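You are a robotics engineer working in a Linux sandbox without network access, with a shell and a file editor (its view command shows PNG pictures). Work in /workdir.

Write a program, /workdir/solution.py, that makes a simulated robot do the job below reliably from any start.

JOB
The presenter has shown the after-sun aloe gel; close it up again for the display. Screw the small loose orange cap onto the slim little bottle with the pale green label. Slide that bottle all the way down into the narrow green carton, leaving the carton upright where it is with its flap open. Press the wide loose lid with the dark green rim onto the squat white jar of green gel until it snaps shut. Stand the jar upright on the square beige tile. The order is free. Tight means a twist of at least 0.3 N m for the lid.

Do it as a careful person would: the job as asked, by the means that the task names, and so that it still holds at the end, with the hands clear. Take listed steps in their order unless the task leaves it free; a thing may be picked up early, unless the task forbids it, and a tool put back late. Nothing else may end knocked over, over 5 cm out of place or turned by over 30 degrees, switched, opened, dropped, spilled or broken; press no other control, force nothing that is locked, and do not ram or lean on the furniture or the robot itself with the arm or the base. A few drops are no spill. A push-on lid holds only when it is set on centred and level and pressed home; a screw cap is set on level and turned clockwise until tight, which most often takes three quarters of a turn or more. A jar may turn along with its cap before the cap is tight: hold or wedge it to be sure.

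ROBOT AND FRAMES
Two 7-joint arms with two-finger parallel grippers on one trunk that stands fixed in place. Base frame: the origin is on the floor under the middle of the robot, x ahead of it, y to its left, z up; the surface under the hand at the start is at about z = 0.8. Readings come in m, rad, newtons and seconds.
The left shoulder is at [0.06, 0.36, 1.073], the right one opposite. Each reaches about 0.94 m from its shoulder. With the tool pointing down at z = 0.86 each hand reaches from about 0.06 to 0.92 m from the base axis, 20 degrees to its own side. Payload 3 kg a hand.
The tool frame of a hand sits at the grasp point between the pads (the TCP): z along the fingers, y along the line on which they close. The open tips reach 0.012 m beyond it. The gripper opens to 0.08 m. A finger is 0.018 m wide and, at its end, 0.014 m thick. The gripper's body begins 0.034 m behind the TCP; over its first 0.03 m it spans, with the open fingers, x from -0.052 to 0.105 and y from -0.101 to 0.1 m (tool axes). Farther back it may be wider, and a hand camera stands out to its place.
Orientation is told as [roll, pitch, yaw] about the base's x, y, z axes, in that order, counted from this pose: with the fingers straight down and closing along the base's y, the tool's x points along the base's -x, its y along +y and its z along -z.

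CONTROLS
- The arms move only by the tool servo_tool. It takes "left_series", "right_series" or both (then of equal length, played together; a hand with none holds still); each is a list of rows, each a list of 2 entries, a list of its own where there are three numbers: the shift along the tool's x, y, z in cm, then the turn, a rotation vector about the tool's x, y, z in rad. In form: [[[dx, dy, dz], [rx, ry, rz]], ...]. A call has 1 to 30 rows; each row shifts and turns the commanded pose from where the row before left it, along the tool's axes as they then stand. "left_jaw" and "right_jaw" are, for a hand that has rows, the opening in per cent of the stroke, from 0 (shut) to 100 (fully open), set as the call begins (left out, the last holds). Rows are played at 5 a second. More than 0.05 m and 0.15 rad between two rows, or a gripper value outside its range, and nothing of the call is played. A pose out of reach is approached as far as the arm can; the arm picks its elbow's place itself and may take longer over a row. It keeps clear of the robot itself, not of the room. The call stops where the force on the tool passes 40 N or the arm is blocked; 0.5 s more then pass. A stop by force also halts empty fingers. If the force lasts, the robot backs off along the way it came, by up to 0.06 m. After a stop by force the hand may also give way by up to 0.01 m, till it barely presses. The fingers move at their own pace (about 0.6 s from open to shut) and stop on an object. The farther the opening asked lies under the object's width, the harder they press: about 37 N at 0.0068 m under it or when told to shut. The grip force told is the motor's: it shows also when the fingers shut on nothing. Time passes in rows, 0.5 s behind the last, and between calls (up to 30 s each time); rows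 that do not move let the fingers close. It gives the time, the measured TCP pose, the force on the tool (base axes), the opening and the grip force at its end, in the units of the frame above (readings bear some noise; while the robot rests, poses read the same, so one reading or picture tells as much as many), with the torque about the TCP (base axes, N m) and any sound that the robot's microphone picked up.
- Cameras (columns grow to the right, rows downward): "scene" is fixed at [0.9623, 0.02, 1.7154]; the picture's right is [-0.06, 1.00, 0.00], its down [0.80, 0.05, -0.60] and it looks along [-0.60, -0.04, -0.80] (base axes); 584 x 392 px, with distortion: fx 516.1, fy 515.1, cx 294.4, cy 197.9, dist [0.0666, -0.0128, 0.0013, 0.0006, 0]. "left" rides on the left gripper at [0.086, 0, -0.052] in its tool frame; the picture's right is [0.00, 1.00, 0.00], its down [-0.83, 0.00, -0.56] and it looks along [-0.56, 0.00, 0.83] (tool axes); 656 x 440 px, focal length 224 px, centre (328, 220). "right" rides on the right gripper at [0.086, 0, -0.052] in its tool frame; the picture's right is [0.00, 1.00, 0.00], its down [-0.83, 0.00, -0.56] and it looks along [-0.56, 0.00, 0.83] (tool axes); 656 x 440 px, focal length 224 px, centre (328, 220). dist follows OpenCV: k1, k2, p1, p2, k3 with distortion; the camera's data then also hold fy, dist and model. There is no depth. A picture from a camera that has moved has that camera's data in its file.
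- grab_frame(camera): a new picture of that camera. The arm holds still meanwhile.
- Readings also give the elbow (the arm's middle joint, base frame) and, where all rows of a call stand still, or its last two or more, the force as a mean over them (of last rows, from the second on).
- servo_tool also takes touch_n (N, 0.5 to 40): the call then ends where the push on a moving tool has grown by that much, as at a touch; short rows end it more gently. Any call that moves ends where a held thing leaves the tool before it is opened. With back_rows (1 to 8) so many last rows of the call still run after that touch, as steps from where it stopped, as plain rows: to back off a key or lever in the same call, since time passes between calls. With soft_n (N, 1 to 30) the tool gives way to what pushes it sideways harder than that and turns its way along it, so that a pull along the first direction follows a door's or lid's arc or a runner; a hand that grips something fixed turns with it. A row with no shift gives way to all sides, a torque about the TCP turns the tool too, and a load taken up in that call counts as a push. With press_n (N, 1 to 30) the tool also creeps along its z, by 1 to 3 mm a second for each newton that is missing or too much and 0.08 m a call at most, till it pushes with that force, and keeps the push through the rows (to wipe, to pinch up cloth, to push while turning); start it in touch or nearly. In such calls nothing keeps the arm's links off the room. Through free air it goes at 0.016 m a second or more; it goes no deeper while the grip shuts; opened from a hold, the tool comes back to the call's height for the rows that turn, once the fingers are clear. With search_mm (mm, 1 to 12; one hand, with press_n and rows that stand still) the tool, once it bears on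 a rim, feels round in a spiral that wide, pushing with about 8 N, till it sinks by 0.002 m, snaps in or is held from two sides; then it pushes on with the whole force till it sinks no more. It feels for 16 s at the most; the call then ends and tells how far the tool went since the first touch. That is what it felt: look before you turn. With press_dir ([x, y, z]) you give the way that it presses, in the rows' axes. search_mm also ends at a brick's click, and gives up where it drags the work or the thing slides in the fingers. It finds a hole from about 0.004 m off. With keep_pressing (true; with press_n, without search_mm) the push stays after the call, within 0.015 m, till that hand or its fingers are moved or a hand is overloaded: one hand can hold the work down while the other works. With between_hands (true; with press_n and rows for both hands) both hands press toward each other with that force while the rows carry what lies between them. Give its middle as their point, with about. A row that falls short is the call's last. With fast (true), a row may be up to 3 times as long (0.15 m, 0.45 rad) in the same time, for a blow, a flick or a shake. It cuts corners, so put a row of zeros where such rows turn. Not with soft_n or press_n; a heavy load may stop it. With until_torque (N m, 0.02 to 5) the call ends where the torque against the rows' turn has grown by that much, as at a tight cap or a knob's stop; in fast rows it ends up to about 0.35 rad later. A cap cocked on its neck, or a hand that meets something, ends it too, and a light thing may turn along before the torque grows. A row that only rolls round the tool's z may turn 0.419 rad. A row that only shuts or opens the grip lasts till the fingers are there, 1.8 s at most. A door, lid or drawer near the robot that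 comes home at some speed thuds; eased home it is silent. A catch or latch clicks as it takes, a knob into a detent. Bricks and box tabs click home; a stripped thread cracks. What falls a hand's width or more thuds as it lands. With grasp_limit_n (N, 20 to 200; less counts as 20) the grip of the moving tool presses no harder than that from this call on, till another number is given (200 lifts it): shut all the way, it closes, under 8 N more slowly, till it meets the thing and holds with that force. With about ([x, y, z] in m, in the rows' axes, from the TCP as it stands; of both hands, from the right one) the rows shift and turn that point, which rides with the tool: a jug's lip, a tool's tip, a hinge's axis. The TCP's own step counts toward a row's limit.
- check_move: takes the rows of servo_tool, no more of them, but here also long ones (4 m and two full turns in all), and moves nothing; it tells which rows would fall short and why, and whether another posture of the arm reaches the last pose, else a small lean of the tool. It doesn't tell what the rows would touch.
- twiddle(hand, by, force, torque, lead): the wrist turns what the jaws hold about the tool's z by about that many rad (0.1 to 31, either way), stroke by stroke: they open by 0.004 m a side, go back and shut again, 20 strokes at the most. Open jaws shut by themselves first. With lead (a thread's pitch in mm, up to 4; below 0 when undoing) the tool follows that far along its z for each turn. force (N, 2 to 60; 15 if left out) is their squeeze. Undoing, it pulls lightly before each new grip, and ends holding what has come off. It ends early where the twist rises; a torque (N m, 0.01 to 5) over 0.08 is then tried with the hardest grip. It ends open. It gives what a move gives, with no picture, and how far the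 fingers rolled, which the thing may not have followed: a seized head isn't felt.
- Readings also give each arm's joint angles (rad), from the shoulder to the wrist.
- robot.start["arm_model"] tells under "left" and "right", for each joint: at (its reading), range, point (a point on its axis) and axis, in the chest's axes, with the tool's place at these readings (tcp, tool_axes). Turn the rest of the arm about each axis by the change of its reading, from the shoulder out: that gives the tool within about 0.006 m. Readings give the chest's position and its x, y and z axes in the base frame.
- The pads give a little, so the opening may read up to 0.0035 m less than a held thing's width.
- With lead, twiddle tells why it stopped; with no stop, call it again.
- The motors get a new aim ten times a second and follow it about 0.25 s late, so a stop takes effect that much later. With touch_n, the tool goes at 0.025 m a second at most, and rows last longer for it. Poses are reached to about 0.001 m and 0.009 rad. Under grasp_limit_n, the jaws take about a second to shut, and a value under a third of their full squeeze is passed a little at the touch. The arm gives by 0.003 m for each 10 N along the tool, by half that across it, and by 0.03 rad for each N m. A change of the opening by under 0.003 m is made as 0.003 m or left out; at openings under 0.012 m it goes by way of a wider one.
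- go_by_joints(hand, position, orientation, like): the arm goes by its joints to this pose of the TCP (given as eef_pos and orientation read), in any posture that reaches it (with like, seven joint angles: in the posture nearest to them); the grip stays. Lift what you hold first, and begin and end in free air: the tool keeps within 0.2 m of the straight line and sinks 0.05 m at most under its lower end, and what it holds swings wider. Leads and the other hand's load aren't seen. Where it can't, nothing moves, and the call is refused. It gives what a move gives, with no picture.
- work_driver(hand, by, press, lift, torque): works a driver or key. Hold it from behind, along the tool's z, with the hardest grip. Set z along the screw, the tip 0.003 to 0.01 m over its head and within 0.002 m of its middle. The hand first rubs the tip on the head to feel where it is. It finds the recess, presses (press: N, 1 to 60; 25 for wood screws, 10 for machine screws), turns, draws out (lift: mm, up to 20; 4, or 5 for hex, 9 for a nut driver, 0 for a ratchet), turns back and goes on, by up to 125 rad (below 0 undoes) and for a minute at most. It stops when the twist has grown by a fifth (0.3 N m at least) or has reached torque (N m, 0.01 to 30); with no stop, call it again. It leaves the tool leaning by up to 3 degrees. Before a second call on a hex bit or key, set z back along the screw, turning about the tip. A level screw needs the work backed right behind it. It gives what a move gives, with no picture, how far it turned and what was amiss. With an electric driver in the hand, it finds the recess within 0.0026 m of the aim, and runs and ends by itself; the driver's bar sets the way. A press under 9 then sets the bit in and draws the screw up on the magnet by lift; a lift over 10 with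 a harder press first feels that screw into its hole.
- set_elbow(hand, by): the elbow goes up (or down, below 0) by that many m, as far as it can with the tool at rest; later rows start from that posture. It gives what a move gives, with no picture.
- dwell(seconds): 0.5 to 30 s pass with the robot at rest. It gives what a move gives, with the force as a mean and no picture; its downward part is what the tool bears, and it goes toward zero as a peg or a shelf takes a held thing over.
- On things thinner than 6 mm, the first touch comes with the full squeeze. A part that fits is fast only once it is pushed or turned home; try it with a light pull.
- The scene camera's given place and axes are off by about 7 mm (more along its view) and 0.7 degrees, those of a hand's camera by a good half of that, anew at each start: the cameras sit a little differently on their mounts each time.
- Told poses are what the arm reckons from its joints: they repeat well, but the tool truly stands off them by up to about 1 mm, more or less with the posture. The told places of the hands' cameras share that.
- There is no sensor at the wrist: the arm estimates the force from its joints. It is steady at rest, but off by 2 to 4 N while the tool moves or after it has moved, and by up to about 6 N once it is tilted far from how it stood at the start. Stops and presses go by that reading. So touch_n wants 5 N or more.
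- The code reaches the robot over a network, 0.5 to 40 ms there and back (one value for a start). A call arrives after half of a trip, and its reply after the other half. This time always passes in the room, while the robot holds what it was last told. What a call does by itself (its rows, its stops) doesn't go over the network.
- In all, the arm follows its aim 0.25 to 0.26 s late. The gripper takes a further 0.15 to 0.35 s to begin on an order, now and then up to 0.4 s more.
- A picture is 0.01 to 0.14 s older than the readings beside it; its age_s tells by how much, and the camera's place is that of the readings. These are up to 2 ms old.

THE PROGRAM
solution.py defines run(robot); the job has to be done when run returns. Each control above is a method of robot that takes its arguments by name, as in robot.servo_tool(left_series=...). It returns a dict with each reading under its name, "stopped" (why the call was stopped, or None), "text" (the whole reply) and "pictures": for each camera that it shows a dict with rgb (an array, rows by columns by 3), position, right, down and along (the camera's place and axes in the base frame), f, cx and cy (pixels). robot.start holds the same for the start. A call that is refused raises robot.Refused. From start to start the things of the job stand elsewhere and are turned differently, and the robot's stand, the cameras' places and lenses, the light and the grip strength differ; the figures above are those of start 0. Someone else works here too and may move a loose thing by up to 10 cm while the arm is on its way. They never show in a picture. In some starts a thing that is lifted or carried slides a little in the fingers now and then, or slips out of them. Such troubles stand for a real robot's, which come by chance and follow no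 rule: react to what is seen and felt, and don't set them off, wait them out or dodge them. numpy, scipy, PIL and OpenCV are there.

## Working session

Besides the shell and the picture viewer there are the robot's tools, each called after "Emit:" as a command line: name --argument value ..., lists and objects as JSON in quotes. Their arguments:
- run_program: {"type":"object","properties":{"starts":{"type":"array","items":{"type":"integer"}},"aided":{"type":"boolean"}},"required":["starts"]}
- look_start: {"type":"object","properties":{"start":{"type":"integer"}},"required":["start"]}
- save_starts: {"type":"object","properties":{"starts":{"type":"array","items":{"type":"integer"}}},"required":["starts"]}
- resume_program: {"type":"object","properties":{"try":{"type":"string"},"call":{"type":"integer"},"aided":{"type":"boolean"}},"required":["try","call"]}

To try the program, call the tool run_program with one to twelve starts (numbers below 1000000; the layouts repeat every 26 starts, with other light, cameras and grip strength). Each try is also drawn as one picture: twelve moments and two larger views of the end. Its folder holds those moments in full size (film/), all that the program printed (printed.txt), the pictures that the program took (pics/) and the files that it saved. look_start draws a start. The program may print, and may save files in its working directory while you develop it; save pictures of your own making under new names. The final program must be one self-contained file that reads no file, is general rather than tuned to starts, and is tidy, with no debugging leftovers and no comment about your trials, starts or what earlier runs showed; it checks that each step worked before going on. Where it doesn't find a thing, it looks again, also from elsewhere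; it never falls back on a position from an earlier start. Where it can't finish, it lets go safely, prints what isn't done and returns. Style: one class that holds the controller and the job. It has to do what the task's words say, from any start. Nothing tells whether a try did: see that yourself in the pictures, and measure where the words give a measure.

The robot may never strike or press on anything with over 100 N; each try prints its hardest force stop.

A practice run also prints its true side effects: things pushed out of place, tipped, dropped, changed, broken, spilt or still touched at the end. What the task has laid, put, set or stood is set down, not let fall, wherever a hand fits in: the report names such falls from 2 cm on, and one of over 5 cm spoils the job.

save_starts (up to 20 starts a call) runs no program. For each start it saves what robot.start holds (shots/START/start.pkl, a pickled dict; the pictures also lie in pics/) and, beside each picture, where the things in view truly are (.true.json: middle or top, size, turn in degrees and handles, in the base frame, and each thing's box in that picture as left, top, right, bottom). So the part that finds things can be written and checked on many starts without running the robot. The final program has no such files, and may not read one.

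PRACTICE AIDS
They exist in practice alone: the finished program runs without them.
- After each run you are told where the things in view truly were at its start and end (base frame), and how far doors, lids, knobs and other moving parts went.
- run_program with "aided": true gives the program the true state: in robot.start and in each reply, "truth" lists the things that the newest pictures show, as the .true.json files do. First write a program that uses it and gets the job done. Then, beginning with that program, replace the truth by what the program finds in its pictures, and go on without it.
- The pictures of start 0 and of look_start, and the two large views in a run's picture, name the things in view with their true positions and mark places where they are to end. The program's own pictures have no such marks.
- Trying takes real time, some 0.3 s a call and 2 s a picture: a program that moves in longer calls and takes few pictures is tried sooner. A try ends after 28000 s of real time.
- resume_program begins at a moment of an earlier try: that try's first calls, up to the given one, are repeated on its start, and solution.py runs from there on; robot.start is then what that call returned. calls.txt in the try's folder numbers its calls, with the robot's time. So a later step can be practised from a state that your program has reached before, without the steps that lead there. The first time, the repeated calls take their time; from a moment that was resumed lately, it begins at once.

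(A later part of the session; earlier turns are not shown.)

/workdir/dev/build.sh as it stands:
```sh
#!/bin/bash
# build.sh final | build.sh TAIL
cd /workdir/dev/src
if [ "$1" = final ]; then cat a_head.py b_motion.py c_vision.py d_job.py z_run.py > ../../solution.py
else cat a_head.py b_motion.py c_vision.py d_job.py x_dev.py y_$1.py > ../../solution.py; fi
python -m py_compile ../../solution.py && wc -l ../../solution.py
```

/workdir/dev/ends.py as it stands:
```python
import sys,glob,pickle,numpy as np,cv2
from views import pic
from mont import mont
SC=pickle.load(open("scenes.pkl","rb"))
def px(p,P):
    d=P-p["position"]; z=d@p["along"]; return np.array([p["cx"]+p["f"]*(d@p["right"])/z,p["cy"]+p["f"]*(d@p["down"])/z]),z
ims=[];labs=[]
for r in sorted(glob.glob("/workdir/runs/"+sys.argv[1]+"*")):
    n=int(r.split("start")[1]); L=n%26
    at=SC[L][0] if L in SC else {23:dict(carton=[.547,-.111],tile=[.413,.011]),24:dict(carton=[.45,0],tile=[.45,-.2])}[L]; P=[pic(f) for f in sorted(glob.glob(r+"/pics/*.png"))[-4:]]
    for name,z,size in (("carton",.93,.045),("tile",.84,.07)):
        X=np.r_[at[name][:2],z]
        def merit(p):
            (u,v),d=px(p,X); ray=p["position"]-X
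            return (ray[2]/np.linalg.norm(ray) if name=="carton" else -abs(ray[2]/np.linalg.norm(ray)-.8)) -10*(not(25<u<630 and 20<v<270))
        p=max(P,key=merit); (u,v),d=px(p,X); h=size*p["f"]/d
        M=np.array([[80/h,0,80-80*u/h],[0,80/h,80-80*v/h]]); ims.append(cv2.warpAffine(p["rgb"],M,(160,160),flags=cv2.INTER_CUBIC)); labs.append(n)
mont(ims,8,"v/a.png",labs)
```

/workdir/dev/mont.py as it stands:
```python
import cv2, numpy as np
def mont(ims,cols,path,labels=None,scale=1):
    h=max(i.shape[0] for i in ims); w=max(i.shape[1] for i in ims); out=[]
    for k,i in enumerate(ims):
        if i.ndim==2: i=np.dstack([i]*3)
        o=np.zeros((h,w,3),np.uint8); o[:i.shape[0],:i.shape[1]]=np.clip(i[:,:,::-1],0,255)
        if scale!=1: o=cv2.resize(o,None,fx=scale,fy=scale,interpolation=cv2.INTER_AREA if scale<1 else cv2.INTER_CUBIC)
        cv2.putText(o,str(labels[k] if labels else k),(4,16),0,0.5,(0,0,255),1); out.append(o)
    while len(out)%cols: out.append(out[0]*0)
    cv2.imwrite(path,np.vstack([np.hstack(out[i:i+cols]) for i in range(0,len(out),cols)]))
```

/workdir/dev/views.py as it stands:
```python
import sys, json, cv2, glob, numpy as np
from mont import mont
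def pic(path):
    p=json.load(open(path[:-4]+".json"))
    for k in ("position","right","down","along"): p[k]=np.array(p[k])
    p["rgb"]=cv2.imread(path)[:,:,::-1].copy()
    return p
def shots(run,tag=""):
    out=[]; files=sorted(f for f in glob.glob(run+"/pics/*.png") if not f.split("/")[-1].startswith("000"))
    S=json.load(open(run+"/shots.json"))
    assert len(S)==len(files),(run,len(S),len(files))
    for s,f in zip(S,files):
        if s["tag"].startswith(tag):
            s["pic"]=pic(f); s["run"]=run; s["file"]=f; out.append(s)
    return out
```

Emit:
run_program --starts '[3040,3041,3042,3043,3044,3045,3046,3047,3048,3049,3050,3051]'

```text
start 3040: the program ran to its end; ended at 187 s after 117 calls; force stops 0; side effects: none; picture: runs/038_start3040/film.png
truly, at the start (base frame, m): aloe gel bottle middle [0.532, 0.089, 0.861], turned 80.0 degrees; gel carton top [0.392, -0.077, 0.802], turned -150.0 degrees; aloe gel jar middle [0.41, 0.115, 0.825], turned -121.0 degrees; swatch tile middle [0.423, -0.243, 0.806], turned 41.0 degrees; gel carton tuck flap middle [0.421, -0.127, 0.95], turned to 19.5 degrees (shut 0.0, open 80.0); gel carton lid middle [0.412, -0.112, 0.94], turned to 170.0 degrees (shut 0.0, open 170.0); gel carton middle [0.392, -0.077, 0.868], turned -150.0 degrees; lid middle [0.6, -0.04, 0.805], turned -90.0 degrees; pink shuttlecock middle [0.718, -0.116, 0.821], turned -41.0 degrees; blue shuttlecock middle [0.705, -0.218, 0.821], turned 25.0 degrees; lid middle [0.43, 0.28, 0.808], turned -90.0 degrees; face mask sachet middle [0.798, 0.01, 0.807]; face mask sachet middle [0.8, 0.01, 0.802]; face mask sachet middle [0.762, 0.085, 0.804]; diving mask middle [0.767, -0.386, 0.85], turned -90.0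 degrees; face mask box lid middle [0.954, -0.055, 1.005], turned to -0.0 degrees (shut 0.0, open 170.0)
truly, at the end (base frame, m): gel carton top [0.389, -0.071, 0.802], turned -152.0 degrees; aloe gel jar middle [0.425, -0.245, 0.837], turned -116.0 degrees; swatch tile middle [0.423, -0.243, 0.806], turned 41.0 degrees; water mist bottle trigger middle [0.53, -0.619, 0.98], turned to -0.0 degrees (shut 0.0, open 20.0); water mist bottle middle [0.53, -0.65, 0.912], turned -90.0 degrees; makeup brush middle [0.37, -0.58, 0.816], turned -70.0 degrees
truly, parts that move: gel carton tuck flap turns from 0 (shut) to 80 (open) degrees: 19.5 at the start, 19.5 to 19.6 on the way, 19.6 at the end; gel carton lid turns from 0 (shut) to 170 (open) degrees: 170 at the start, 170 to 170 on the way, 170 at the end; face mask box lid turns from 0 (shut) to 170 (open) degrees: -0 at the start, -0 to -0 on the way, -0 at the end; water mist bottle trigger turns from 0 (shut) to 20 (open) degrees: -0 at the start, -0 to -0 on the way, -0 at the end; body mask box lid turns from 0 (shut) to 170 (open) degrees: -0 at the start, -0 to -0 on the way, -0 at the end

start 3041: the program ran to its end; ended at 200 s after 126 calls; force stops 0; side effects: none; picture: runs/038_start3041/film.png
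truly, at the start (base frame, m): aloe gel bottle middle [0.34, 0.153, 0.861], turned 55.0 degrees; gel carton top [0.389, 0.089, 0.802], turned 119.0 degrees; aloe gel jar middle [0.451, -0.002, 0.825], turned -89.0 degrees; swatch tile middle [0.453, -0.274, 0.806], turned -49.0 degrees; face mask box lid middle [0.904, -0.055, 1.005], turned to -0.0 degrees (shut 0.0, open 170.0); gel carton lid middle [0.354, 0.07, 0.94], turned to 170.0 degrees (shut 0.0, open 170.0); pink shuttlecock middle [0.668, -0.116, 0.821], turned -41.0 degrees; blue shuttlecock middle [0.655, -0.218, 0.821], turned 25.0 degrees; gel carton middle [0.389, 0.089, 0.868], turned 119.0 degrees; face mask box middle [0.904, -0.055, 0.902], turned -89.0 degrees; lid middle [0.55, -0.04, 0.805], turned -90.0 degrees; lid middle [0.38, 0.28, 0.808], turned -90.0 degrees; face mask sachet middle [0.748, 0.01, 0.807]; face mask sachet middle [0.75, 0.01, 0.802]; diving mask middle [0.717, -0.386, 0.85], turned -90.0 degrees; body mask box lid middle [0.904, 0.124, 1.005], turned to -0.0 degrees (shut 0.0, open 170.0)
truly, at the end (base frame, m): aloe gel bottle middle [0.389, 0.082, 0.863], turned 30.0 degrees; gel carton top [0.389, 0.089, 0.802], turned 118.0 degrees; aloe gel jar middle [0.451, -0.276, 0.837], turned 170.0 degrees; swatch tile middle [0.453, -0.274, 0.806], turned -49.0 degrees; water mist bottle trigger middle [0.48, -0.619, 0.98], turned to -0.0 degrees (shut 0.0, open 20.0); water mist bottle middle [0.48, -0.65, 0.912], turned -90.0 degrees; makeup brush middle [0.32, -0.58, 0.816], turned -70.0 degrees
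truly, parts that move: face mask box lid turns from 0 (shut) to 170 (open) degrees: -0 at the start, -0 to -0 on the way, -0 at the end; gel carton lid turns from 0 (shut) to 170 (open) degrees: 170 at the start, 170 to 170 on the way, 170 at the end; body mask box lid turns from 0 (shut) to 170 (open) degrees: -0 at the start, -0 to -0 on the way, -0 at the end; gel carton tuck flap turns from 0 (shut) to 80 (open) degrees: 19.5 at the start, 19.5 to 19.5 on the way, 19.5 at the end; water mist bottle trigger turns from 0 (shut) to 20 (open) degrees: -0 at the start, -0 to -0 on the way, -0 at the end

start 3042: the program ran to its end; ended at 208 s after 127 calls; force stops 0; side effects: none; picture: runs/038_start3042/film.png
truly, at the start (base frame, m): aloe gel bottle middle [0.443, 0.331, 0.861], turned -92.0 degrees; gel carton top [0.515, -0.185, 0.802], turned -111.0 degrees; aloe gel jar middle [0.54, 0.054, 0.825], turned -62.0 degrees; swatch tile middle [0.542, -0.335, 0.806], turned 140.0 degrees; gel carton tuck flap middle [0.569, -0.206, 0.95], turned to 19.5 degrees (shut 0.0, open 80.0); gel carton lid middle [0.552, -0.2, 0.94], turned to 170.0 degrees (shut 0.0, open 170.0); gel carton middle [0.515, -0.185, 0.868], turned -111.0 degrees; lid middle [0.43, 0.28, 0.808], turned -90.0 degrees; lid middle [0.6, -0.04, 0.805], turned -90.0 degrees; blue shuttlecock middle [0.705, -0.218, 0.821], turned 25.0 degrees; pink shuttlecock middle [0.718, -0.116, 0.821], turned -41.0 degrees; face mask sachet middle [0.77, 0.202, 0.802]; blue badminton racket middle [0.811, 0.334, 0.814], turned 110.0 degrees; diving mask middle [0.767, -0.386, 0.85], turned -90.0 degrees; face mask sachet middle [0.835, 0.172, 0.814]; face mask box lid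 middle [0.954, -0.055, 1.005], turned to -0.0 degrees (shut 0.0, open 170.0)
truly, at the end (base frame, m): gel carton top [0.519, -0.181, 0.802], turned -114.0 degrees; aloe gel jar middle [0.544, -0.337, 0.837], turned -140.0 degrees; swatch tile middle [0.542, -0.335, 0.806], turned 140.0 degrees; water mist bottle trigger middle [0.53, -0.619, 0.98], turned to -0.0 degrees (shut 0.0, open 20.0); water mist bottle middle [0.53, -0.65, 0.912], turned -90.0 degrees; makeup brush middle [0.37, -0.58, 0.816], turned -70.0 degrees
truly, parts that move: gel carton tuck flap turns from 0 (shut) to 80 (open) degrees: 19.5 at the start, 19.5 to 19.7 on the way, 19.7 at the end; gel carton lid turns from 0 (shut) to 170 (open) degrees: 170 at the start, 170 to 170 on the way, 170 at the end; face mask box lid turns from 0 (shut) to 170 (open) degrees: -0 at the start, -0 to -0 on the way, -0 at the end; water mist bottle trigger turns from 0 (shut) to 20 (open) degrees: -0 at the start, -0 to -0 on the way, -0 at the end; body mask box lid turns from 0 (shut) to 170 (open) degrees: -0 at the start, -0 to -0 on the way, -0 at the end

start 3043: the program ran to its end; ended at 209 s after 129 calls; force stops 0; side effects: none; picture: runs/038_start3043/film.png
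truly, at the start (base frame, m): aloe gel bottle middle [0.438, 0.263, 0.861], turned 27.0 degrees; gel carton top [0.527, 0.11, 0.802], turned -2.0 degrees; aloe gel jar middle [0.568, 0.254, 0.825], turned 178.0 degrees; swatch tile middle [0.452, -0.205, 0.806], turned -11.0 degrees; gel carton lid middle [0.529, 0.15, 0.94], turned to 170.0 degrees (shut 0.0, open 170.0); lid middle [0.48, 0.33, 0.808], turned -90.0 degrees; gel carton tuck flap middle [0.529, 0.168, 0.95], turned to 19.5 degrees (shut 0.0, open 80.0); gel carton middle [0.527, 0.11, 0.868], turned -2.0 degrees; lid middle [0.65, 0.01, 0.805], turned -90.0 degrees; blue badminton racket middle [0.861, 0.384, 0.814], turned 110.0 degrees; blue shuttlecock middle [0.755, -0.168, 0.821], turned 25.0 degrees; pink shuttlecock middle [0.768, -0.066, 0.821], turned -41.0 degrees; face mask sachet middle [0.82, 0.252, 0.802]
truly, at the end (base frame, m): aloe gel bottle middle [0.528, 0.11, 0.863], turned -150.0 degrees; gel carton top [0.527, 0.11, 0.802], turned -2.0 degrees; aloe gel jar middle [0.453, -0.207, 0.837], turned -135.0 degrees; swatch tile middle [0.452, -0.205, 0.806], turned -12.0 degrees; water mist bottle trigger middle [0.58, -0.569, 0.98], turned to -0.0 degrees (shut 0.0, open 20.0); makeup brush middle [0.42, -0.53, 0.816], turned -70.0 degrees; water mist bottle middle [0.58, -0.6, 0.912], turned -90.0 degrees
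truly, parts that move: gel carton lid turns from 0 (shut) to 170 (open) degrees: 170 at the start, 170 to 170 on the way, 170 at the end; gel carton tuck flap turns from 0 (shut) to 80 (open) degrees: 19.5 at the start, 19.5 to 19.5 on the way, 19.5 at the end; water mist bottle trigger turns from 0 (shut) to 20 (open) degrees: -0 at the start, -0 to -0 on the way, -0 at the end; face mask box lid turns from 0 (shut) to 170 (open) degrees: -0 at the start, -0 to -0 on the way, -0 at the end

start 3044: the program ran to its end; ended at 216 s after 134 calls; force stops 0; side effects: none; picture: runs/038_start3044/film.png
truly, at the start (base frame, m): aloe gel bottle middle [0.348, -0.008, 0.861], turned -176.0 degrees; gel carton top [0.395, 0.246, 0.802], turned -26.0 degrees; aloe gel jar middle [0.526, 0.191, 0.825], turned 179.0 degrees; swatch tile middle [0.4, -0.232, 0.806], turned 174.0 degrees; gel carton tuck flap middle [0.42, 0.298, 0.95], turned to 19.5 degrees (shut 0.0, open 80.0); gel carton lid middle [0.413, 0.282, 0.94], turned to 170.0 degrees (shut 0.0, open 170.0); gel carton middle [0.395, 0.246, 0.868], turned -26.0 degrees; lid middle [0.43, 0.33, 0.808], turned -90.0 degrees; lid middle [0.6, 0.01, 0.805], turned -90.0 degrees; blue shuttlecock middle [0.705, -0.168, 0.821], turned 25.0 degrees; pink shuttlecock middle [0.718, -0.066, 0.821], turned -41.0 degrees; diving mask middle [0.767, -0.336, 0.85], turned -90.0 degrees; face mask sachet middle [0.798, 0.06, 0.807]; snorkel middle [0.786, -0.346, 0.824], turned -90.0 degrees; face mask sachet middle [0.8, 0.06, 0.802]; face mask sachet middle [0.762, 0.135, 0.804]
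truly, at the end (base frame, m): gel carton top [0.395, 0.246, 0.802], turned -26.0 degrees; aloe gel jar middle [0.397, -0.232, 0.837], turned 67.0 degrees; swatch tile middle [0.4, -0.232, 0.806], turned 174.0 degrees; water mist bottle trigger middle [0.53, -0.569, 0.98], turned to -0.0 degrees (shut 0.0, open 20.0); gel carton tuck flap middle [0.42, 0.298, 0.95], turned to 19.6 degrees (shut 0.0, open 80.0); water mist bottle middle [0.53, -0.6, 0.912], turned -90.0 degrees; gel carton lid middle [0.413, 0.282, 0.94], turned to 170.0 degrees (shut 0.0, open 170.0); makeup brush middle [0.37, -0.53, 0.816], turned -70.0 degrees; lid middle [0.395, 0.246, 0.919], turned 72.0 degrees
truly, parts that move: gel carton tuck flap turns from 0 (shut) to 80 (open) degrees: 19.5 at the start, 19.5 to 19.6 on the way, 19.6 at the end; gel carton lid turns from 0 (shut) to 170 (open) degrees: 170 at the start, 170 to 170 on the way, 170 at the end; body mask box lid turns from 0 (shut) to 170 (open) degrees: -0 at the start, -0 to -0 on the way, -0 at the end; water mist bottle trigger turns from 0 (shut) to 20 (open) degrees: -0 at the start, -0 to -0 on the way, -0 at the end; face mask box lid turns from 0 (shut) to 170 (open) degrees: -0 at the start, -0 to -0 on the way, -0 at the end

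start 3045: the program ran to its end; ended at 183 s after 112 calls; force stops 0; side effects: none; picture: runs/038_start3045/film.png
truly, at the start (base frame, m): aloe gel bottle middle [0.499, 0.115, 0.861], turned -162.0 degrees; gel carton top [0.34, -0.241, 0.802], turned 134.0 degrees; aloe gel jar middle [0.432, 0.134, 0.825], turned 93.0 degrees; swatch tile middle [0.466, -0.046, 0.806], turned -178.0 degrees; blue shuttlecock middle [0.705, -0.218, 0.821], turned 25.0 degrees; pink shuttlecock middle [0.718, -0.116, 0.821], turned -41.0 degrees; lid middle [0.6, -0.04, 0.805], turned -90.0 degrees; lid middle [0.43, 0.28, 0.808], turned -90.0 degrees; face mask box lid middle [0.954, -0.055, 1.005], turned to -0.0 degrees (shut 0.0, open 170.0); face mask sachet middle [0.77, 0.202, 0.802]; blue badminton racket middle [0.811, 0.334, 0.814], turned 110.0 degrees; diving mask middle [0.767, -0.386, 0.85], turned -90.0 degrees; face mask sachet middle [0.798, 0.01, 0.807]; face mask sachet middle [0.8, 0.01, 0.802]; gel carton lid middle [0.311, -0.269, 0.94], turned to 170.0 degrees (shut 0.0, open 170.0); face mask sachet middle [0.835, 0.172, 0.814]
truly, at the end (base frame, m): gel carton top [0.34, -0.24, 0.802], turned 136.0 degrees; aloe gel jar middle [0.467, -0.046, 0.837], turned 88.0 degrees; swatch tile middle [0.466, -0.046, 0.806], turned -178.0 degrees; water mist bottle trigger middle [0.53, -0.619, 0.98], turned to -0.0 degrees (shut 0.0, open 20.0); gel carton tuck flap middle [0.3, -0.282, 0.95], turned to 19.7 degrees (shut 0.0, open 80.0); water mist bottle middle [0.53, -0.65, 0.912], turned -90.0 degrees; gel carton lid middle [0.312, -0.269, 0.94], turned to 170.0 degrees (shut 0.0, open 170.0); makeup brush middle [0.37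, -0.58, 0.816], turned -70.0 degrees; lid middle [0.335, -0.237, 0.919], turned -77.0 degrees
truly, parts that move: face mask box lid turns from 0 (shut) to 170 (open) degrees: -0 at the start, -0 to -0 on the way, -0 at the end; gel carton lid turns from 0 (shut) to 170 (open) degrees: 170 at the start, 170 to 170 on the way, 170 at the end; gel carton tuck flap turns from 0 (shut) to 80 (open) degrees: 19.5 at the start, 19.5 to 19.7 on the way, 19.7 at the end; body mask box lid turns from 0 (shut) to 170 (open) degrees: -0 at the start, -0 to -0 on the way, -0 at the end; water mist bottle trigger turns from 0 (shut) to 20 (open) degrees: -0 at the start, -0 to -0 on the way, -0 at the end

start 3046: the program ran to its end; ended at 327 s after 194 calls; force stops 0; side effects: none; picture: runs/038_start3046/film.png
truly, at the start (base frame, m): aloe gel bottle middle [0.512, 0.186, 0.861], turned 9.0 degrees; gel carton top [0.583, -0.171, 0.802], turned 152.0 degrees; aloe gel jar middle [0.646, -0.004, 0.825], turned -166.0 degrees; swatch tile middle [0.589, -0.365, 0.806], turned 58.0 degrees; gel carton tuck flap middle [0.556, -0.222, 0.95], turned to 19.5 degrees (shut 0.0, open 80.0); gel carton lid middle [0.564, -0.207, 0.94], turned to 170.0 degrees (shut 0.0, open 170.0); lid middle [0.63, 0.18, 0.808], turned -90.0 degrees; gel carton middle [0.583, -0.171, 0.868], turned 152.0 degrees
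truly, at the end (base frame, m): gel carton top [0.583, -0.171, 0.802], turned 152.0 degrees; aloe gel jar middle [0.59, -0.366, 0.837], turned 172.0 degrees; swatch tile middle [0.589, -0.365, 0.806], turned 58.0 degrees
truly, parts that move: gel carton tuck flap turns from 0 (shut) to 80 (open) degrees: 19.5 at the start, 19.5 to 19.5 on the way, 19.5 at the end; gel carton lid turns from 0 (shut) to 170 (open) degrees: 170 at the start, 170 to 170 on the way, 170 at the end; face mask box lid turns from 0 (shut) to 170 (open) degrees: -0 at the start, -0 to -0 on the way, -0 at the end
Setback: the capped bottle slipped out of the left hand

start 3047: the program ran to its end; ended at 182 s after 111 calls; force stops 0; side effects: none; picture: runs/038_start3047/film.png
truly, at the start (base frame, m): aloe gel bottle middle [0.518, 0.049, 0.861], turned 116.0 degrees; gel carton top [0.379, -0.056, 0.802], turned -178.0 degrees; aloe gel jar middle [0.626, 0.346, 0.825], turned -117.0 degrees; swatch tile middle [0.445, -0.227, 0.806], turned 40.0 degrees; gel carton tuck flap middle [0.381, -0.114, 0.95], turned to 19.5 degrees (shut 0.0, open 80.0); gel carton lid middle [0.38, -0.096, 0.94], turned to 170.0 degrees (shut 0.0, open 170.0); lid middle [0.48, 0.28, 0.808], turned -90.0 degrees; blue shuttlecock middle [0.755, -0.218, 0.821], turned 25.0 degrees; lid middle [0.65, -0.04, 0.805], turned -90.0 degrees; gel carton middle [0.379, -0.056, 0.868], turned -178.0 degrees; pink shuttlecock middle [0.768, -0.116, 0.821], turned -41.0 degrees; diving mask middle [0.817, -0.386, 0.85], turned -90.0 degrees; face mask sachet middle [0.82, 0.202, 0.802]; snorkel middle [0.836, -0.396, 0.824], turned -90.0 degrees; blue badminton racket middle [0.861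, 0.334, 0.814], turned 110.0 degrees; face mask sachet middle [0.848, 0.01, 0.807]
truly, at the end (base frame, m): aloe gel bottle middle [0.374, -0.059, 0.863], turned -90.0 degrees; gel carton top [0.379, -0.056, 0.802], turned -178.0 degrees; aloe gel jar middle [0.448, -0.228, 0.837], turned -162.0 degrees; swatch tile middle [0.445, -0.227, 0.806], turned 40.0 degrees; water mist bottle trigger middle [0.58, -0.619, 0.98], turned to -0.0 degrees (shut 0.0, open 20.0); makeup brush middle [0.42, -0.58, 0.816], turned -70.0 degrees; water mist bottle middle [0.58, -0.65, 0.912], turned -90.0 degrees
truly, parts that move: gel carton tuck flap turns from 0 (shut) to 80 (open) degrees: 19.5 at the start, 19.5 to 19.5 on the way, 19.5 at the end; gel carton lid turns from 0 (shut) to 170 (open) degrees: 170 at the start, 170 to 170 on the way, 170 at the end; water mist bottle trigger turns from 0 (shut) to 20 (open) degrees: -0 at the start, -0 to -0 on the way, -0 at the end; face mask box lid turns from 0 (shut) to 170 (open) degrees: -0 at the start, -0 to -0 on the way, -0 at the end; body mask box lid turns from 0 (shut) to 170 (open) degrees: -0 at the start, -0 to -0 on the way, -0 at the end

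start 3048: the program ran to its end; ended at 197 s after 125 calls; force stops 0; side effects: none; picture: runs/038_start3048/film.png
truly, at the start (base frame, m): aloe gel bottle middle [0.558, 0.324, 0.861], turned -131.0 degrees; gel carton top [0.464, 0.083, 0.802], turned -39.0 degrees; aloe gel jar middle [0.437, -0.029, 0.825], turned -38.0 degrees; swatch tile middle [0.479, -0.346, 0.806], turned -173.0 degrees; gel carton tuck flap middle [0.5, 0.128, 0.95], turned to 19.5 degrees (shut 0.0, open 80.0); gel carton lid middle [0.489, 0.114, 0.94], turned to 170.0 degrees (shut 0.0, open 170.0); lid middle [0.43, 0.28, 0.808], turned -90.0 degrees; blue shuttlecock middle [0.705, -0.218, 0.821], turned 25.0 degrees; pink shuttlecock middle [0.718, -0.116, 0.821], turned -41.0 degrees; lid middle [0.6, -0.04, 0.805], turned -90.0 degrees; blue badminton racket middle [0.811, 0.334, 0.814], turned 110.0 degrees; face mask sachet middle [0.77, 0.202, 0.802]; gel carton middle [0.464, 0.083, 0.868], turned -39.0 degrees; face mask sachet middle [0.835, 0.172, 0.814]; diving mask middle [0.767, -0.386, 0.85], turned -90.0 degrees; face mask box lid middle [0.954, -0.055, 1.005], turned to -0.0 degrees (shut 0.0, open 170.0)
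truly, at the end (base frame, m): aloe gel bottle middle [0.463, 0.083, 0.863], turned 158.0 degrees; gel carton top [0.464, 0.083, 0.802], turned -39.0 degrees; aloe gel jar middle [0.481, -0.344, 0.837], turned -78.0 degrees; swatch tile middle [0.479, -0.346, 0.806], turned -173.0 degrees; water mist bottle trigger middle [0.53, -0.619, 0.98], turned to -0.0 degrees (shut 0.0, open 20.0); water mist bottle middle [0.53, -0.65, 0.912], turned -90.0 degrees; makeup brush middle [0.37, -0.58, 0.816], turned -70.0 degrees; lid middle [0.481, -0.344, 0.86], turned -119.0 degrees
truly, parts that move: gel carton tuck flap turns from 0 (shut) to 80 (open) degrees: 19.5 at the start, 19.5 to 19.7 on the way, 19.7 at the end; gel carton lid turns from 0 (shut) to 170 (open) degrees: 170 at the start, 170 to 170 on the way, 170 at the end; face mask box lid turns from 0 (shut) to 170 (open) degrees: -0 at the start, -0 to -0 on the way, -0 at the end; body mask box lid turns from 0 (shut) to 170 (open) degrees: -0 at the start, -0 to -0 on the way, -0 at the end; water mist bottle trigger turns from 0 (shut) to 20 (open) degrees: -0 at the start, -0 to -0 on the way, -0 at the end

start 3049: the program ran to its end; ended at 200 s after 126 calls; force stops 0; side effects: none; picture: runs/038_start3049/film.png
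truly, at the start (base frame, m): aloe gel bottle middle [0.427, 0.18, 0.861], turned -95.0 degrees; gel carton top [0.375, 0.066, 0.802], turned -22.0 degrees; aloe gel jar middle [0.497, -0.015, 0.825], turned 115.0 degrees; swatch tile middle [0.451, -0.254, 0.806], turned 50.0 degrees; gel carton tuck flap middle [0.397, 0.119, 0.95], turned to 19.5 degrees (shut 0.0, open 80.0); gel carton lid middle [0.39, 0.103, 0.94], turned to 170.0 degrees (shut 0.0, open 170.0); blue shuttlecock middle [0.705, -0.218, 0.821], turned 25.0 degrees; diving mask middle [0.767, -0.386, 0.85], turned -90.0 degrees; gel carton middle [0.375, 0.066, 0.868], turned -22.0 degrees; lid middle [0.43, 0.28, 0.808], turned -90.0 degrees; pink shuttlecock middle [0.718, -0.116, 0.821], turned -41.0 degrees; snorkel middle [0.786, -0.396, 0.824], turned -90.0 degrees; lid middle [0.6, -0.04, 0.805], turned -90.0 degrees; face mask box lid middle [0.954, -0.055, 1.005], turned to -0.0 degrees (shut 0.0, open 170.0); face mask box middle [0.954, -0.055, 0.902], turned -89.0 degrees; face mask sachet middle [0.77, 0.202, 0.802]
truly, at the end (base frame, m): aloe gel bottle middle [0.374, 0.067, 0.863], turned 167.0 degrees; gel carton top [0.375, 0.066, 0.802], turned -23.0 degrees; aloe gel jar middle [0.453, -0.255, 0.837], turned 121.0 degrees; swatch tile middle [0.451, -0.254, 0.806], turned 50.0 degrees; water mist bottle trigger middle [0.53, -0.619, 0.98], turned to -0.0 degrees (shut 0.0, open 20.0); water mist bottle middle [0.53, -0.65, 0.912], turned -90.0 degrees; makeup brush middle [0.37, -0.58, 0.816], turned -70.0 degrees
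truly, parts that move: gel carton tuck flap turns from 0 (shut) to 80 (open) degrees: 19.5 at the start, 19.5 to 19.6 on the way, 19.6 at the end; gel carton lid turns from 0 (shut) to 170 (open) degrees: 170 at the start, 170 to 170 on the way, 170 at the end; face mask box lid turns from 0 (shut) to 170 (open) degrees: -0 at the start, -0 to -0 on the way, -0 at the end; water mist bottle trigger turns from 0 (shut) to 20 (open) degrees: -0 at the start, -0 to -0 on the way, -0 at the end; body mask box lid turns from 0 (shut) to 170 (open) degrees: -0 at the start, -0 to -0 on the way, -0 at the end

start 3050: the program ran to its end; ended at 638 s after 380 calls; force stops 0; side effects: none; picture: runs/038_start3050/film.png
truly, at the start (base frame, m): aloe gel bottle middle [0.445, -0.084, 0.861], turned -64.0 degrees; gel carton top [0.415, 0.065, 0.802], turned 174.0 degrees; aloe gel jar middle [0.431, 0.153, 0.825], turned 28.0 degrees; swatch tile middle [0.597, -0.199, 0.806], turned -24.0 degrees; gel carton lid middle [0.411, 0.025, 0.94], turned to 170.0 degrees (shut 0.0, open 170.0); gel carton tuck flap middle [0.409, 0.008, 0.95], turned to 19.5 degrees (shut 0.0, open 80.0); gel carton middle [0.415, 0.065, 0.868], turned 174.0 degrees; lid middle [0.48, 0.28, 0.808], turned -90.0 degrees; blue shuttlecock middle [0.755, -0.218, 0.821], turned 25.0 degrees; pink shuttlecock middle [0.768, -0.116, 0.821], turned -41.0 degrees; lid middle [0.65, -0.04, 0.805], turned -90.0 degrees; diving mask middle [0.817, -0.386, 0.85], turned -90.0 degrees; face mask box lid middle [1.004, -0.055, 1.005], turned to -0.0 degrees (shut 0.0, open 170.0); snorkel middle [0.836, -0.396, 0.824], turned -90.0 degrees; face mask sachet middle [0.848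, 0.01, 0.807]; face mask sachet middle [0.85, 0.01, 0.802]
truly, at the end (base frame, m): aloe gel bottle middle [0.415, 0.065, 0.863], turned 106.0 degrees; gel carton top [0.415, 0.065, 0.802], turned 174.0 degrees; aloe gel jar middle [0.597, -0.202, 0.837], turned -70.0 degrees; swatch tile middle [0.597, -0.199, 0.806], turned -24.0 degrees; water mist bottle trigger middle [0.58, -0.619, 0.98], turned to -0.0 degrees (shut 0.0, open 20.0); makeup brush middle [0.42, -0.58, 0.816], turned -70.0 degrees; water mist bottle middle [0.58, -0.65, 0.912], turned -90.0 degrees
truly, parts that move: gel carton lid turns from 0 (shut) to 170 (open) degrees: 170 at the start, 170 to 170 on the way, 170 at the end; gel carton tuck flap turns from 0 (shut) to 80 (open) degrees: 19.5 at the start, 19.5 to 19.5 on the way, 19.5 at the end; face mask box lid turns from 0 (shut) to 170 (open) degrees: -0 at the start, -0 to -0 on the way, -0 at the end; water mist bottle trigger turns from 0 (shut) to 20 (open) degrees: -0 at the start, -0 to -0 on the way, -0 at the end; body mask box lid turns from 0 (shut) to 170 (open) degrees: -0 at the start, -0 to -0 on the way, -0 at the end
Setback: the cap does not go over the rim
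Setback: the capped bottle slipped out of the left hand
Setback: the capped bottle does not sit well in the fingers
Setback: the capped bottle slipped out of the left hand
Setback: the capped bottle does not sit well in the fingers

start 3051: the program ran to its end; ended at 244 s after 152 calls; force stops 0; side effects: none; picture: runs/038_start3051/film.png
truly, at the start (base frame, m): aloe gel bottle middle [0.53, 0.058, 0.861], turned 23.0 degrees; gel carton top [0.491, 0.218, 0.802], turned -120.0 degrees; aloe gel jar middle [0.57, 0.13, 0.825], turned 96.0 degrees; swatch tile middle [0.549, -0.299, 0.806], turned 111.0 degrees; gel carton tuck flap middle [0.541, 0.189, 0.95], turned to 19.5 degrees (shut 0.0, open 80.0); gel carton lid middle [0.526, 0.198, 0.94], turned to 170.0 degrees (shut 0.0, open 170.0); blue shuttlecock middle [0.705, -0.218, 0.821], turned 25.0 degrees; gel carton middle [0.491, 0.218, 0.868], turned -120.0 degrees; lid middle [0.6, -0.04, 0.805], turned -90.0 degrees; pink shuttlecock middle [0.718, -0.116, 0.821], turned -41.0 degrees; diving mask middle [0.767, -0.386, 0.85], turned -90.0 degrees; lid middle [0.43, 0.28, 0.808], turned -90.0 degrees; blue badminton racket middle [0.811, 0.334, 0.814], turned 110.0 degrees; face mask sachet middle [0.77, 0.202, 0.802]; snorkel middle [0.786, -0.396, 0.824], turned -90.0 degrees; body mask box lid middle [0.954, 0.124, 1.005], turned to -0.0 degrees (shut 0.0, open 170.0)
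truly, at the end (base frame, m): aloe gel bottle middle [0.499, 0.223, 0.863], turned -123.0 degrees; gel carton top [0.493, 0.219, 0.802], turned -122.0 degrees; aloe gel jar middle [0.549, -0.298, 0.837], turned 79.0 degrees; swatch tile middle [0.549, -0.299, 0.806], turned 111.0 degrees; water mist bottle trigger middle [0.53, -0.619, 0.98], turned to -0.0 degrees (shut 0.0, open 20.0); water mist bottle middle [0.53, -0.65, 0.912], turned -90.0 degrees; makeup brush middle [0.37, -0.58, 0.816], turned -70.0 degrees
truly, parts that move: gel carton tuck flap turns from 0 (shut) to 80 (open) degrees: 19.5 at the start, 19.5 to 19.6 on the way, 19.6 at the end; gel carton lid turns from 0 (shut) to 170 (open) degrees: 170 at the start, 170 to 170 on the way, 170 at the end; body mask box lid turns from 0 (shut) to 170 (open) degrees: -0 at the start, -0 to -0 on the way, -0 at the end; water mist bottle trigger turns from 0 (shut) to 20 (open) degrees: -0 at the start, -0 to -0 on the way, -0 at the end; face mask box lid turns from 0 (shut) to 170 (open) degrees: -0 at the start, -0 to -0 on the way, -0 at the end
```

```bash
cd /workdir/dev; cmp ../solution.py old/final_b.py && echo same; python ends.py 038; ls -la v/a.png
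```

```text
same
-rw-r--r-- 1 agent agent 868445 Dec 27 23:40 v/a.png
```

View /workdir/dev/v/a.png

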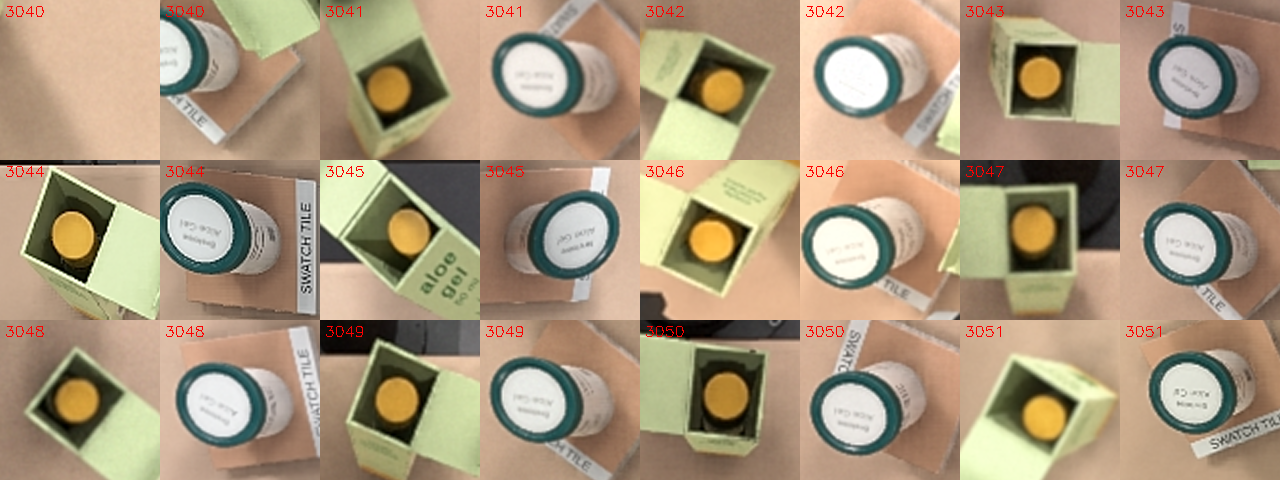

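View /workdir/runs/038_start3050/film.png

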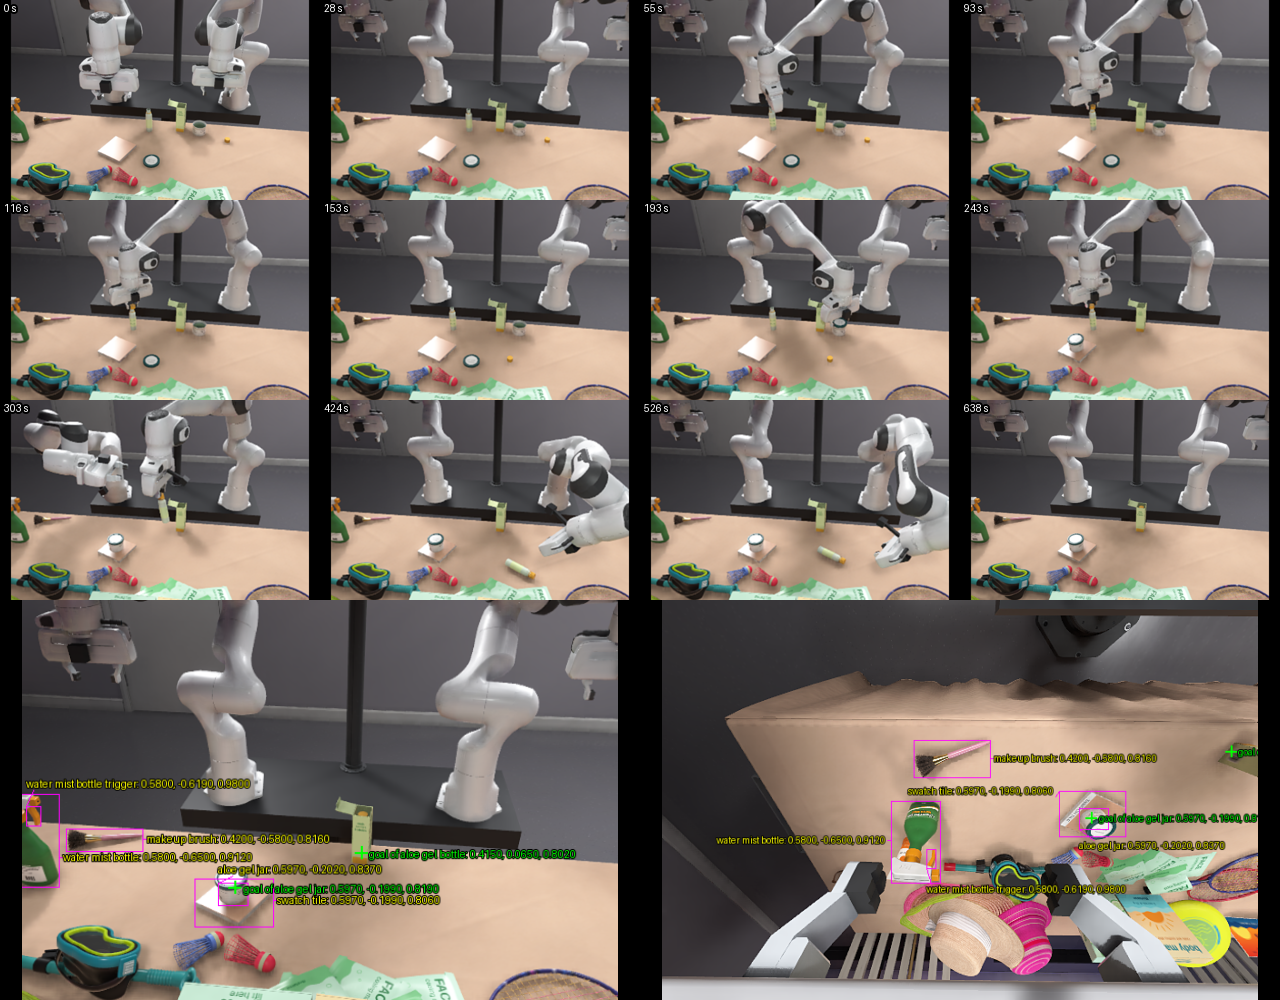

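```bash
cd /workdir/dev; sed -i 's/24:dict(carton=\[.45,0\],tile=\[.45,-.2\])/24:dict(carton=[.392,-.077],tile=[.423,-.243])/' ends.py; python ends.py 038_start3040; ./build.sh plain
```

```text
1285 ../../solution.py
```

View /workdir/dev/v/a.png

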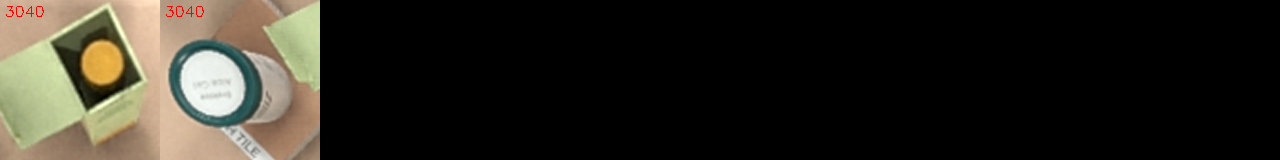

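Emit:
run_program --starts '[3050,3046]' --aided true

```text
start 3050: the program ran to its end; ended at 1198 s after 838 calls; force stops 0; side effects: none; picture: runs/039_start3050/film.png
truly, at the start (base frame, m): aloe gel bottle middle [0.445, -0.084, 0.861], turned -64.0 degrees; gel carton top [0.415, 0.065, 0.802], turned 174.0 degrees; aloe gel jar middle [0.431, 0.153, 0.825], turned 28.0 degrees; swatch tile middle [0.597, -0.199, 0.806], turned -24.0 degrees; gel carton lid middle [0.411, 0.025, 0.94], turned to 170.0 degrees (shut 0.0, open 170.0); gel carton tuck flap middle [0.409, 0.008, 0.95], turned to 19.5 degrees (shut 0.0, open 80.0); gel carton middle [0.415, 0.065, 0.868], turned 174.0 degrees; lid middle [0.48, 0.28, 0.808], turned -90.0 degrees; blue shuttlecock middle [0.755, -0.218, 0.821], turned 25.0 degrees; pink shuttlecock middle [0.768, -0.116, 0.821], turned -41.0 degrees; lid middle [0.65, -0.04, 0.805], turned -90.0 degrees; diving mask middle [0.817, -0.386, 0.85], turned -90.0 degrees; face mask box lid middle [1.004, -0.055, 1.005], turned to -0.0 degrees (shut 0.0, open 170.0); snorkel middle [0.836, -0.396, 0.824], turned -90.0 degrees; face mask sachet middle [0.848, 0.01, 0.807]; face mask sachet middle [0.85, 0.01, 0.802]
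truly, at the end (base frame, m): aloe gel bottle middle [0.444, -0.162, 0.861], turned 91.0 degrees; gel carton top [0.415, 0.065, 0.802], turned 174.0 degrees; aloe gel jar middle [0.598, -0.202, 0.837], turned -28.0 degrees; swatch tile middle [0.597, -0.199, 0.806], turned -24.0 degrees; water mist bottle trigger middle [0.58, -0.619, 0.98], turned to -0.0 degrees (shut 0.0, open 20.0); makeup brush middle [0.42, -0.58, 0.816], turned -70.0 degrees; water mist bottle middle [0.58, -0.65, 0.912], turned -90.0 degrees
truly, parts that move: gel carton lid turns from 0 (shut) to 170 (open) degrees: 170 at the start, 170 to 170 on the way, 170 at the end; gel carton tuck flap turns from 0 (shut) to 80 (open) degrees: 19.5 at the start, 19.5 to 19.5 on the way, 19.5 at the end; face mask box lid turns from 0 (shut) to 170 (open) degrees: -0 at the start, -0 to -0 on the way, -0 at the end; water mist bottle trigger turns from 0 (shut) to 20 (open) degrees: -0 at the start, -0 to -0 on the way, -0 at the end
Setback: the cap does not go over the rim
Setback: the cap does not go over the rim
Setback: the cap does not go over the rim
Setback: the cap does not go over the rim
Setback: the cap does not go over the rim
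Setback: the cap does not go over the rim
Setback: the cap does not go over the rim
Setback: the cap does not go over the rim
Setback: the cap does not go over the rim
Setback: the cap does not go over the rim
Not done: the bottle is not capped and boxed where the carton stood

start 3046: the program ran to its end; ended at 266 s after 161 calls; force stops 0; side effects: none; picture: runs/039_start3046/film.png
truly, at the start (base frame, m): aloe gel bottle middle [0.512, 0.186, 0.861], turned 9.0 degrees; gel carton top [0.583, -0.171, 0.802], turned 152.0 degrees; aloe gel jar middle [0.646, -0.004, 0.825], turned -166.0 degrees; swatch tile middle [0.589, -0.365, 0.806], turned 58.0 degrees; gel carton tuck flap middle [0.556, -0.222, 0.95], turned to 19.5 degrees (shut 0.0, open 80.0); gel carton lid middle [0.564, -0.207, 0.94], turned to 170.0 degrees (shut 0.0, open 170.0); lid middle [0.63, 0.18, 0.808], turned -90.0 degrees; gel carton middle [0.583, -0.171, 0.868], turned 152.0 degrees
truly, at the end (base frame, m): gel carton top [0.583, -0.172, 0.802], turned 152.0 degrees; aloe gel jar middle [0.59, -0.365, 0.837], turned -156.0 degrees; swatch tile middle [0.589, -0.365, 0.806], turned 58.0 degrees
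truly, parts that move: gel carton tuck flap turns from 0 (shut) to 80 (open) degrees: 19.5 at the start, 19.5 to 19.7 on the way, 19.7 at the end; gel carton lid turns from 0 (shut) to 170 (open) degrees: 170 at the start, 170 to 170 on the way, 170 at the end; face mask box lid turns from 0 (shut) to 170 (open) degrees: -0 at the start, -0 to -0 on the way, -0 at the end
Setback: the right hand did not arrive: stopped in row 2 (right hand): the held thing left the tool; the commanded pose is now the measured one
```

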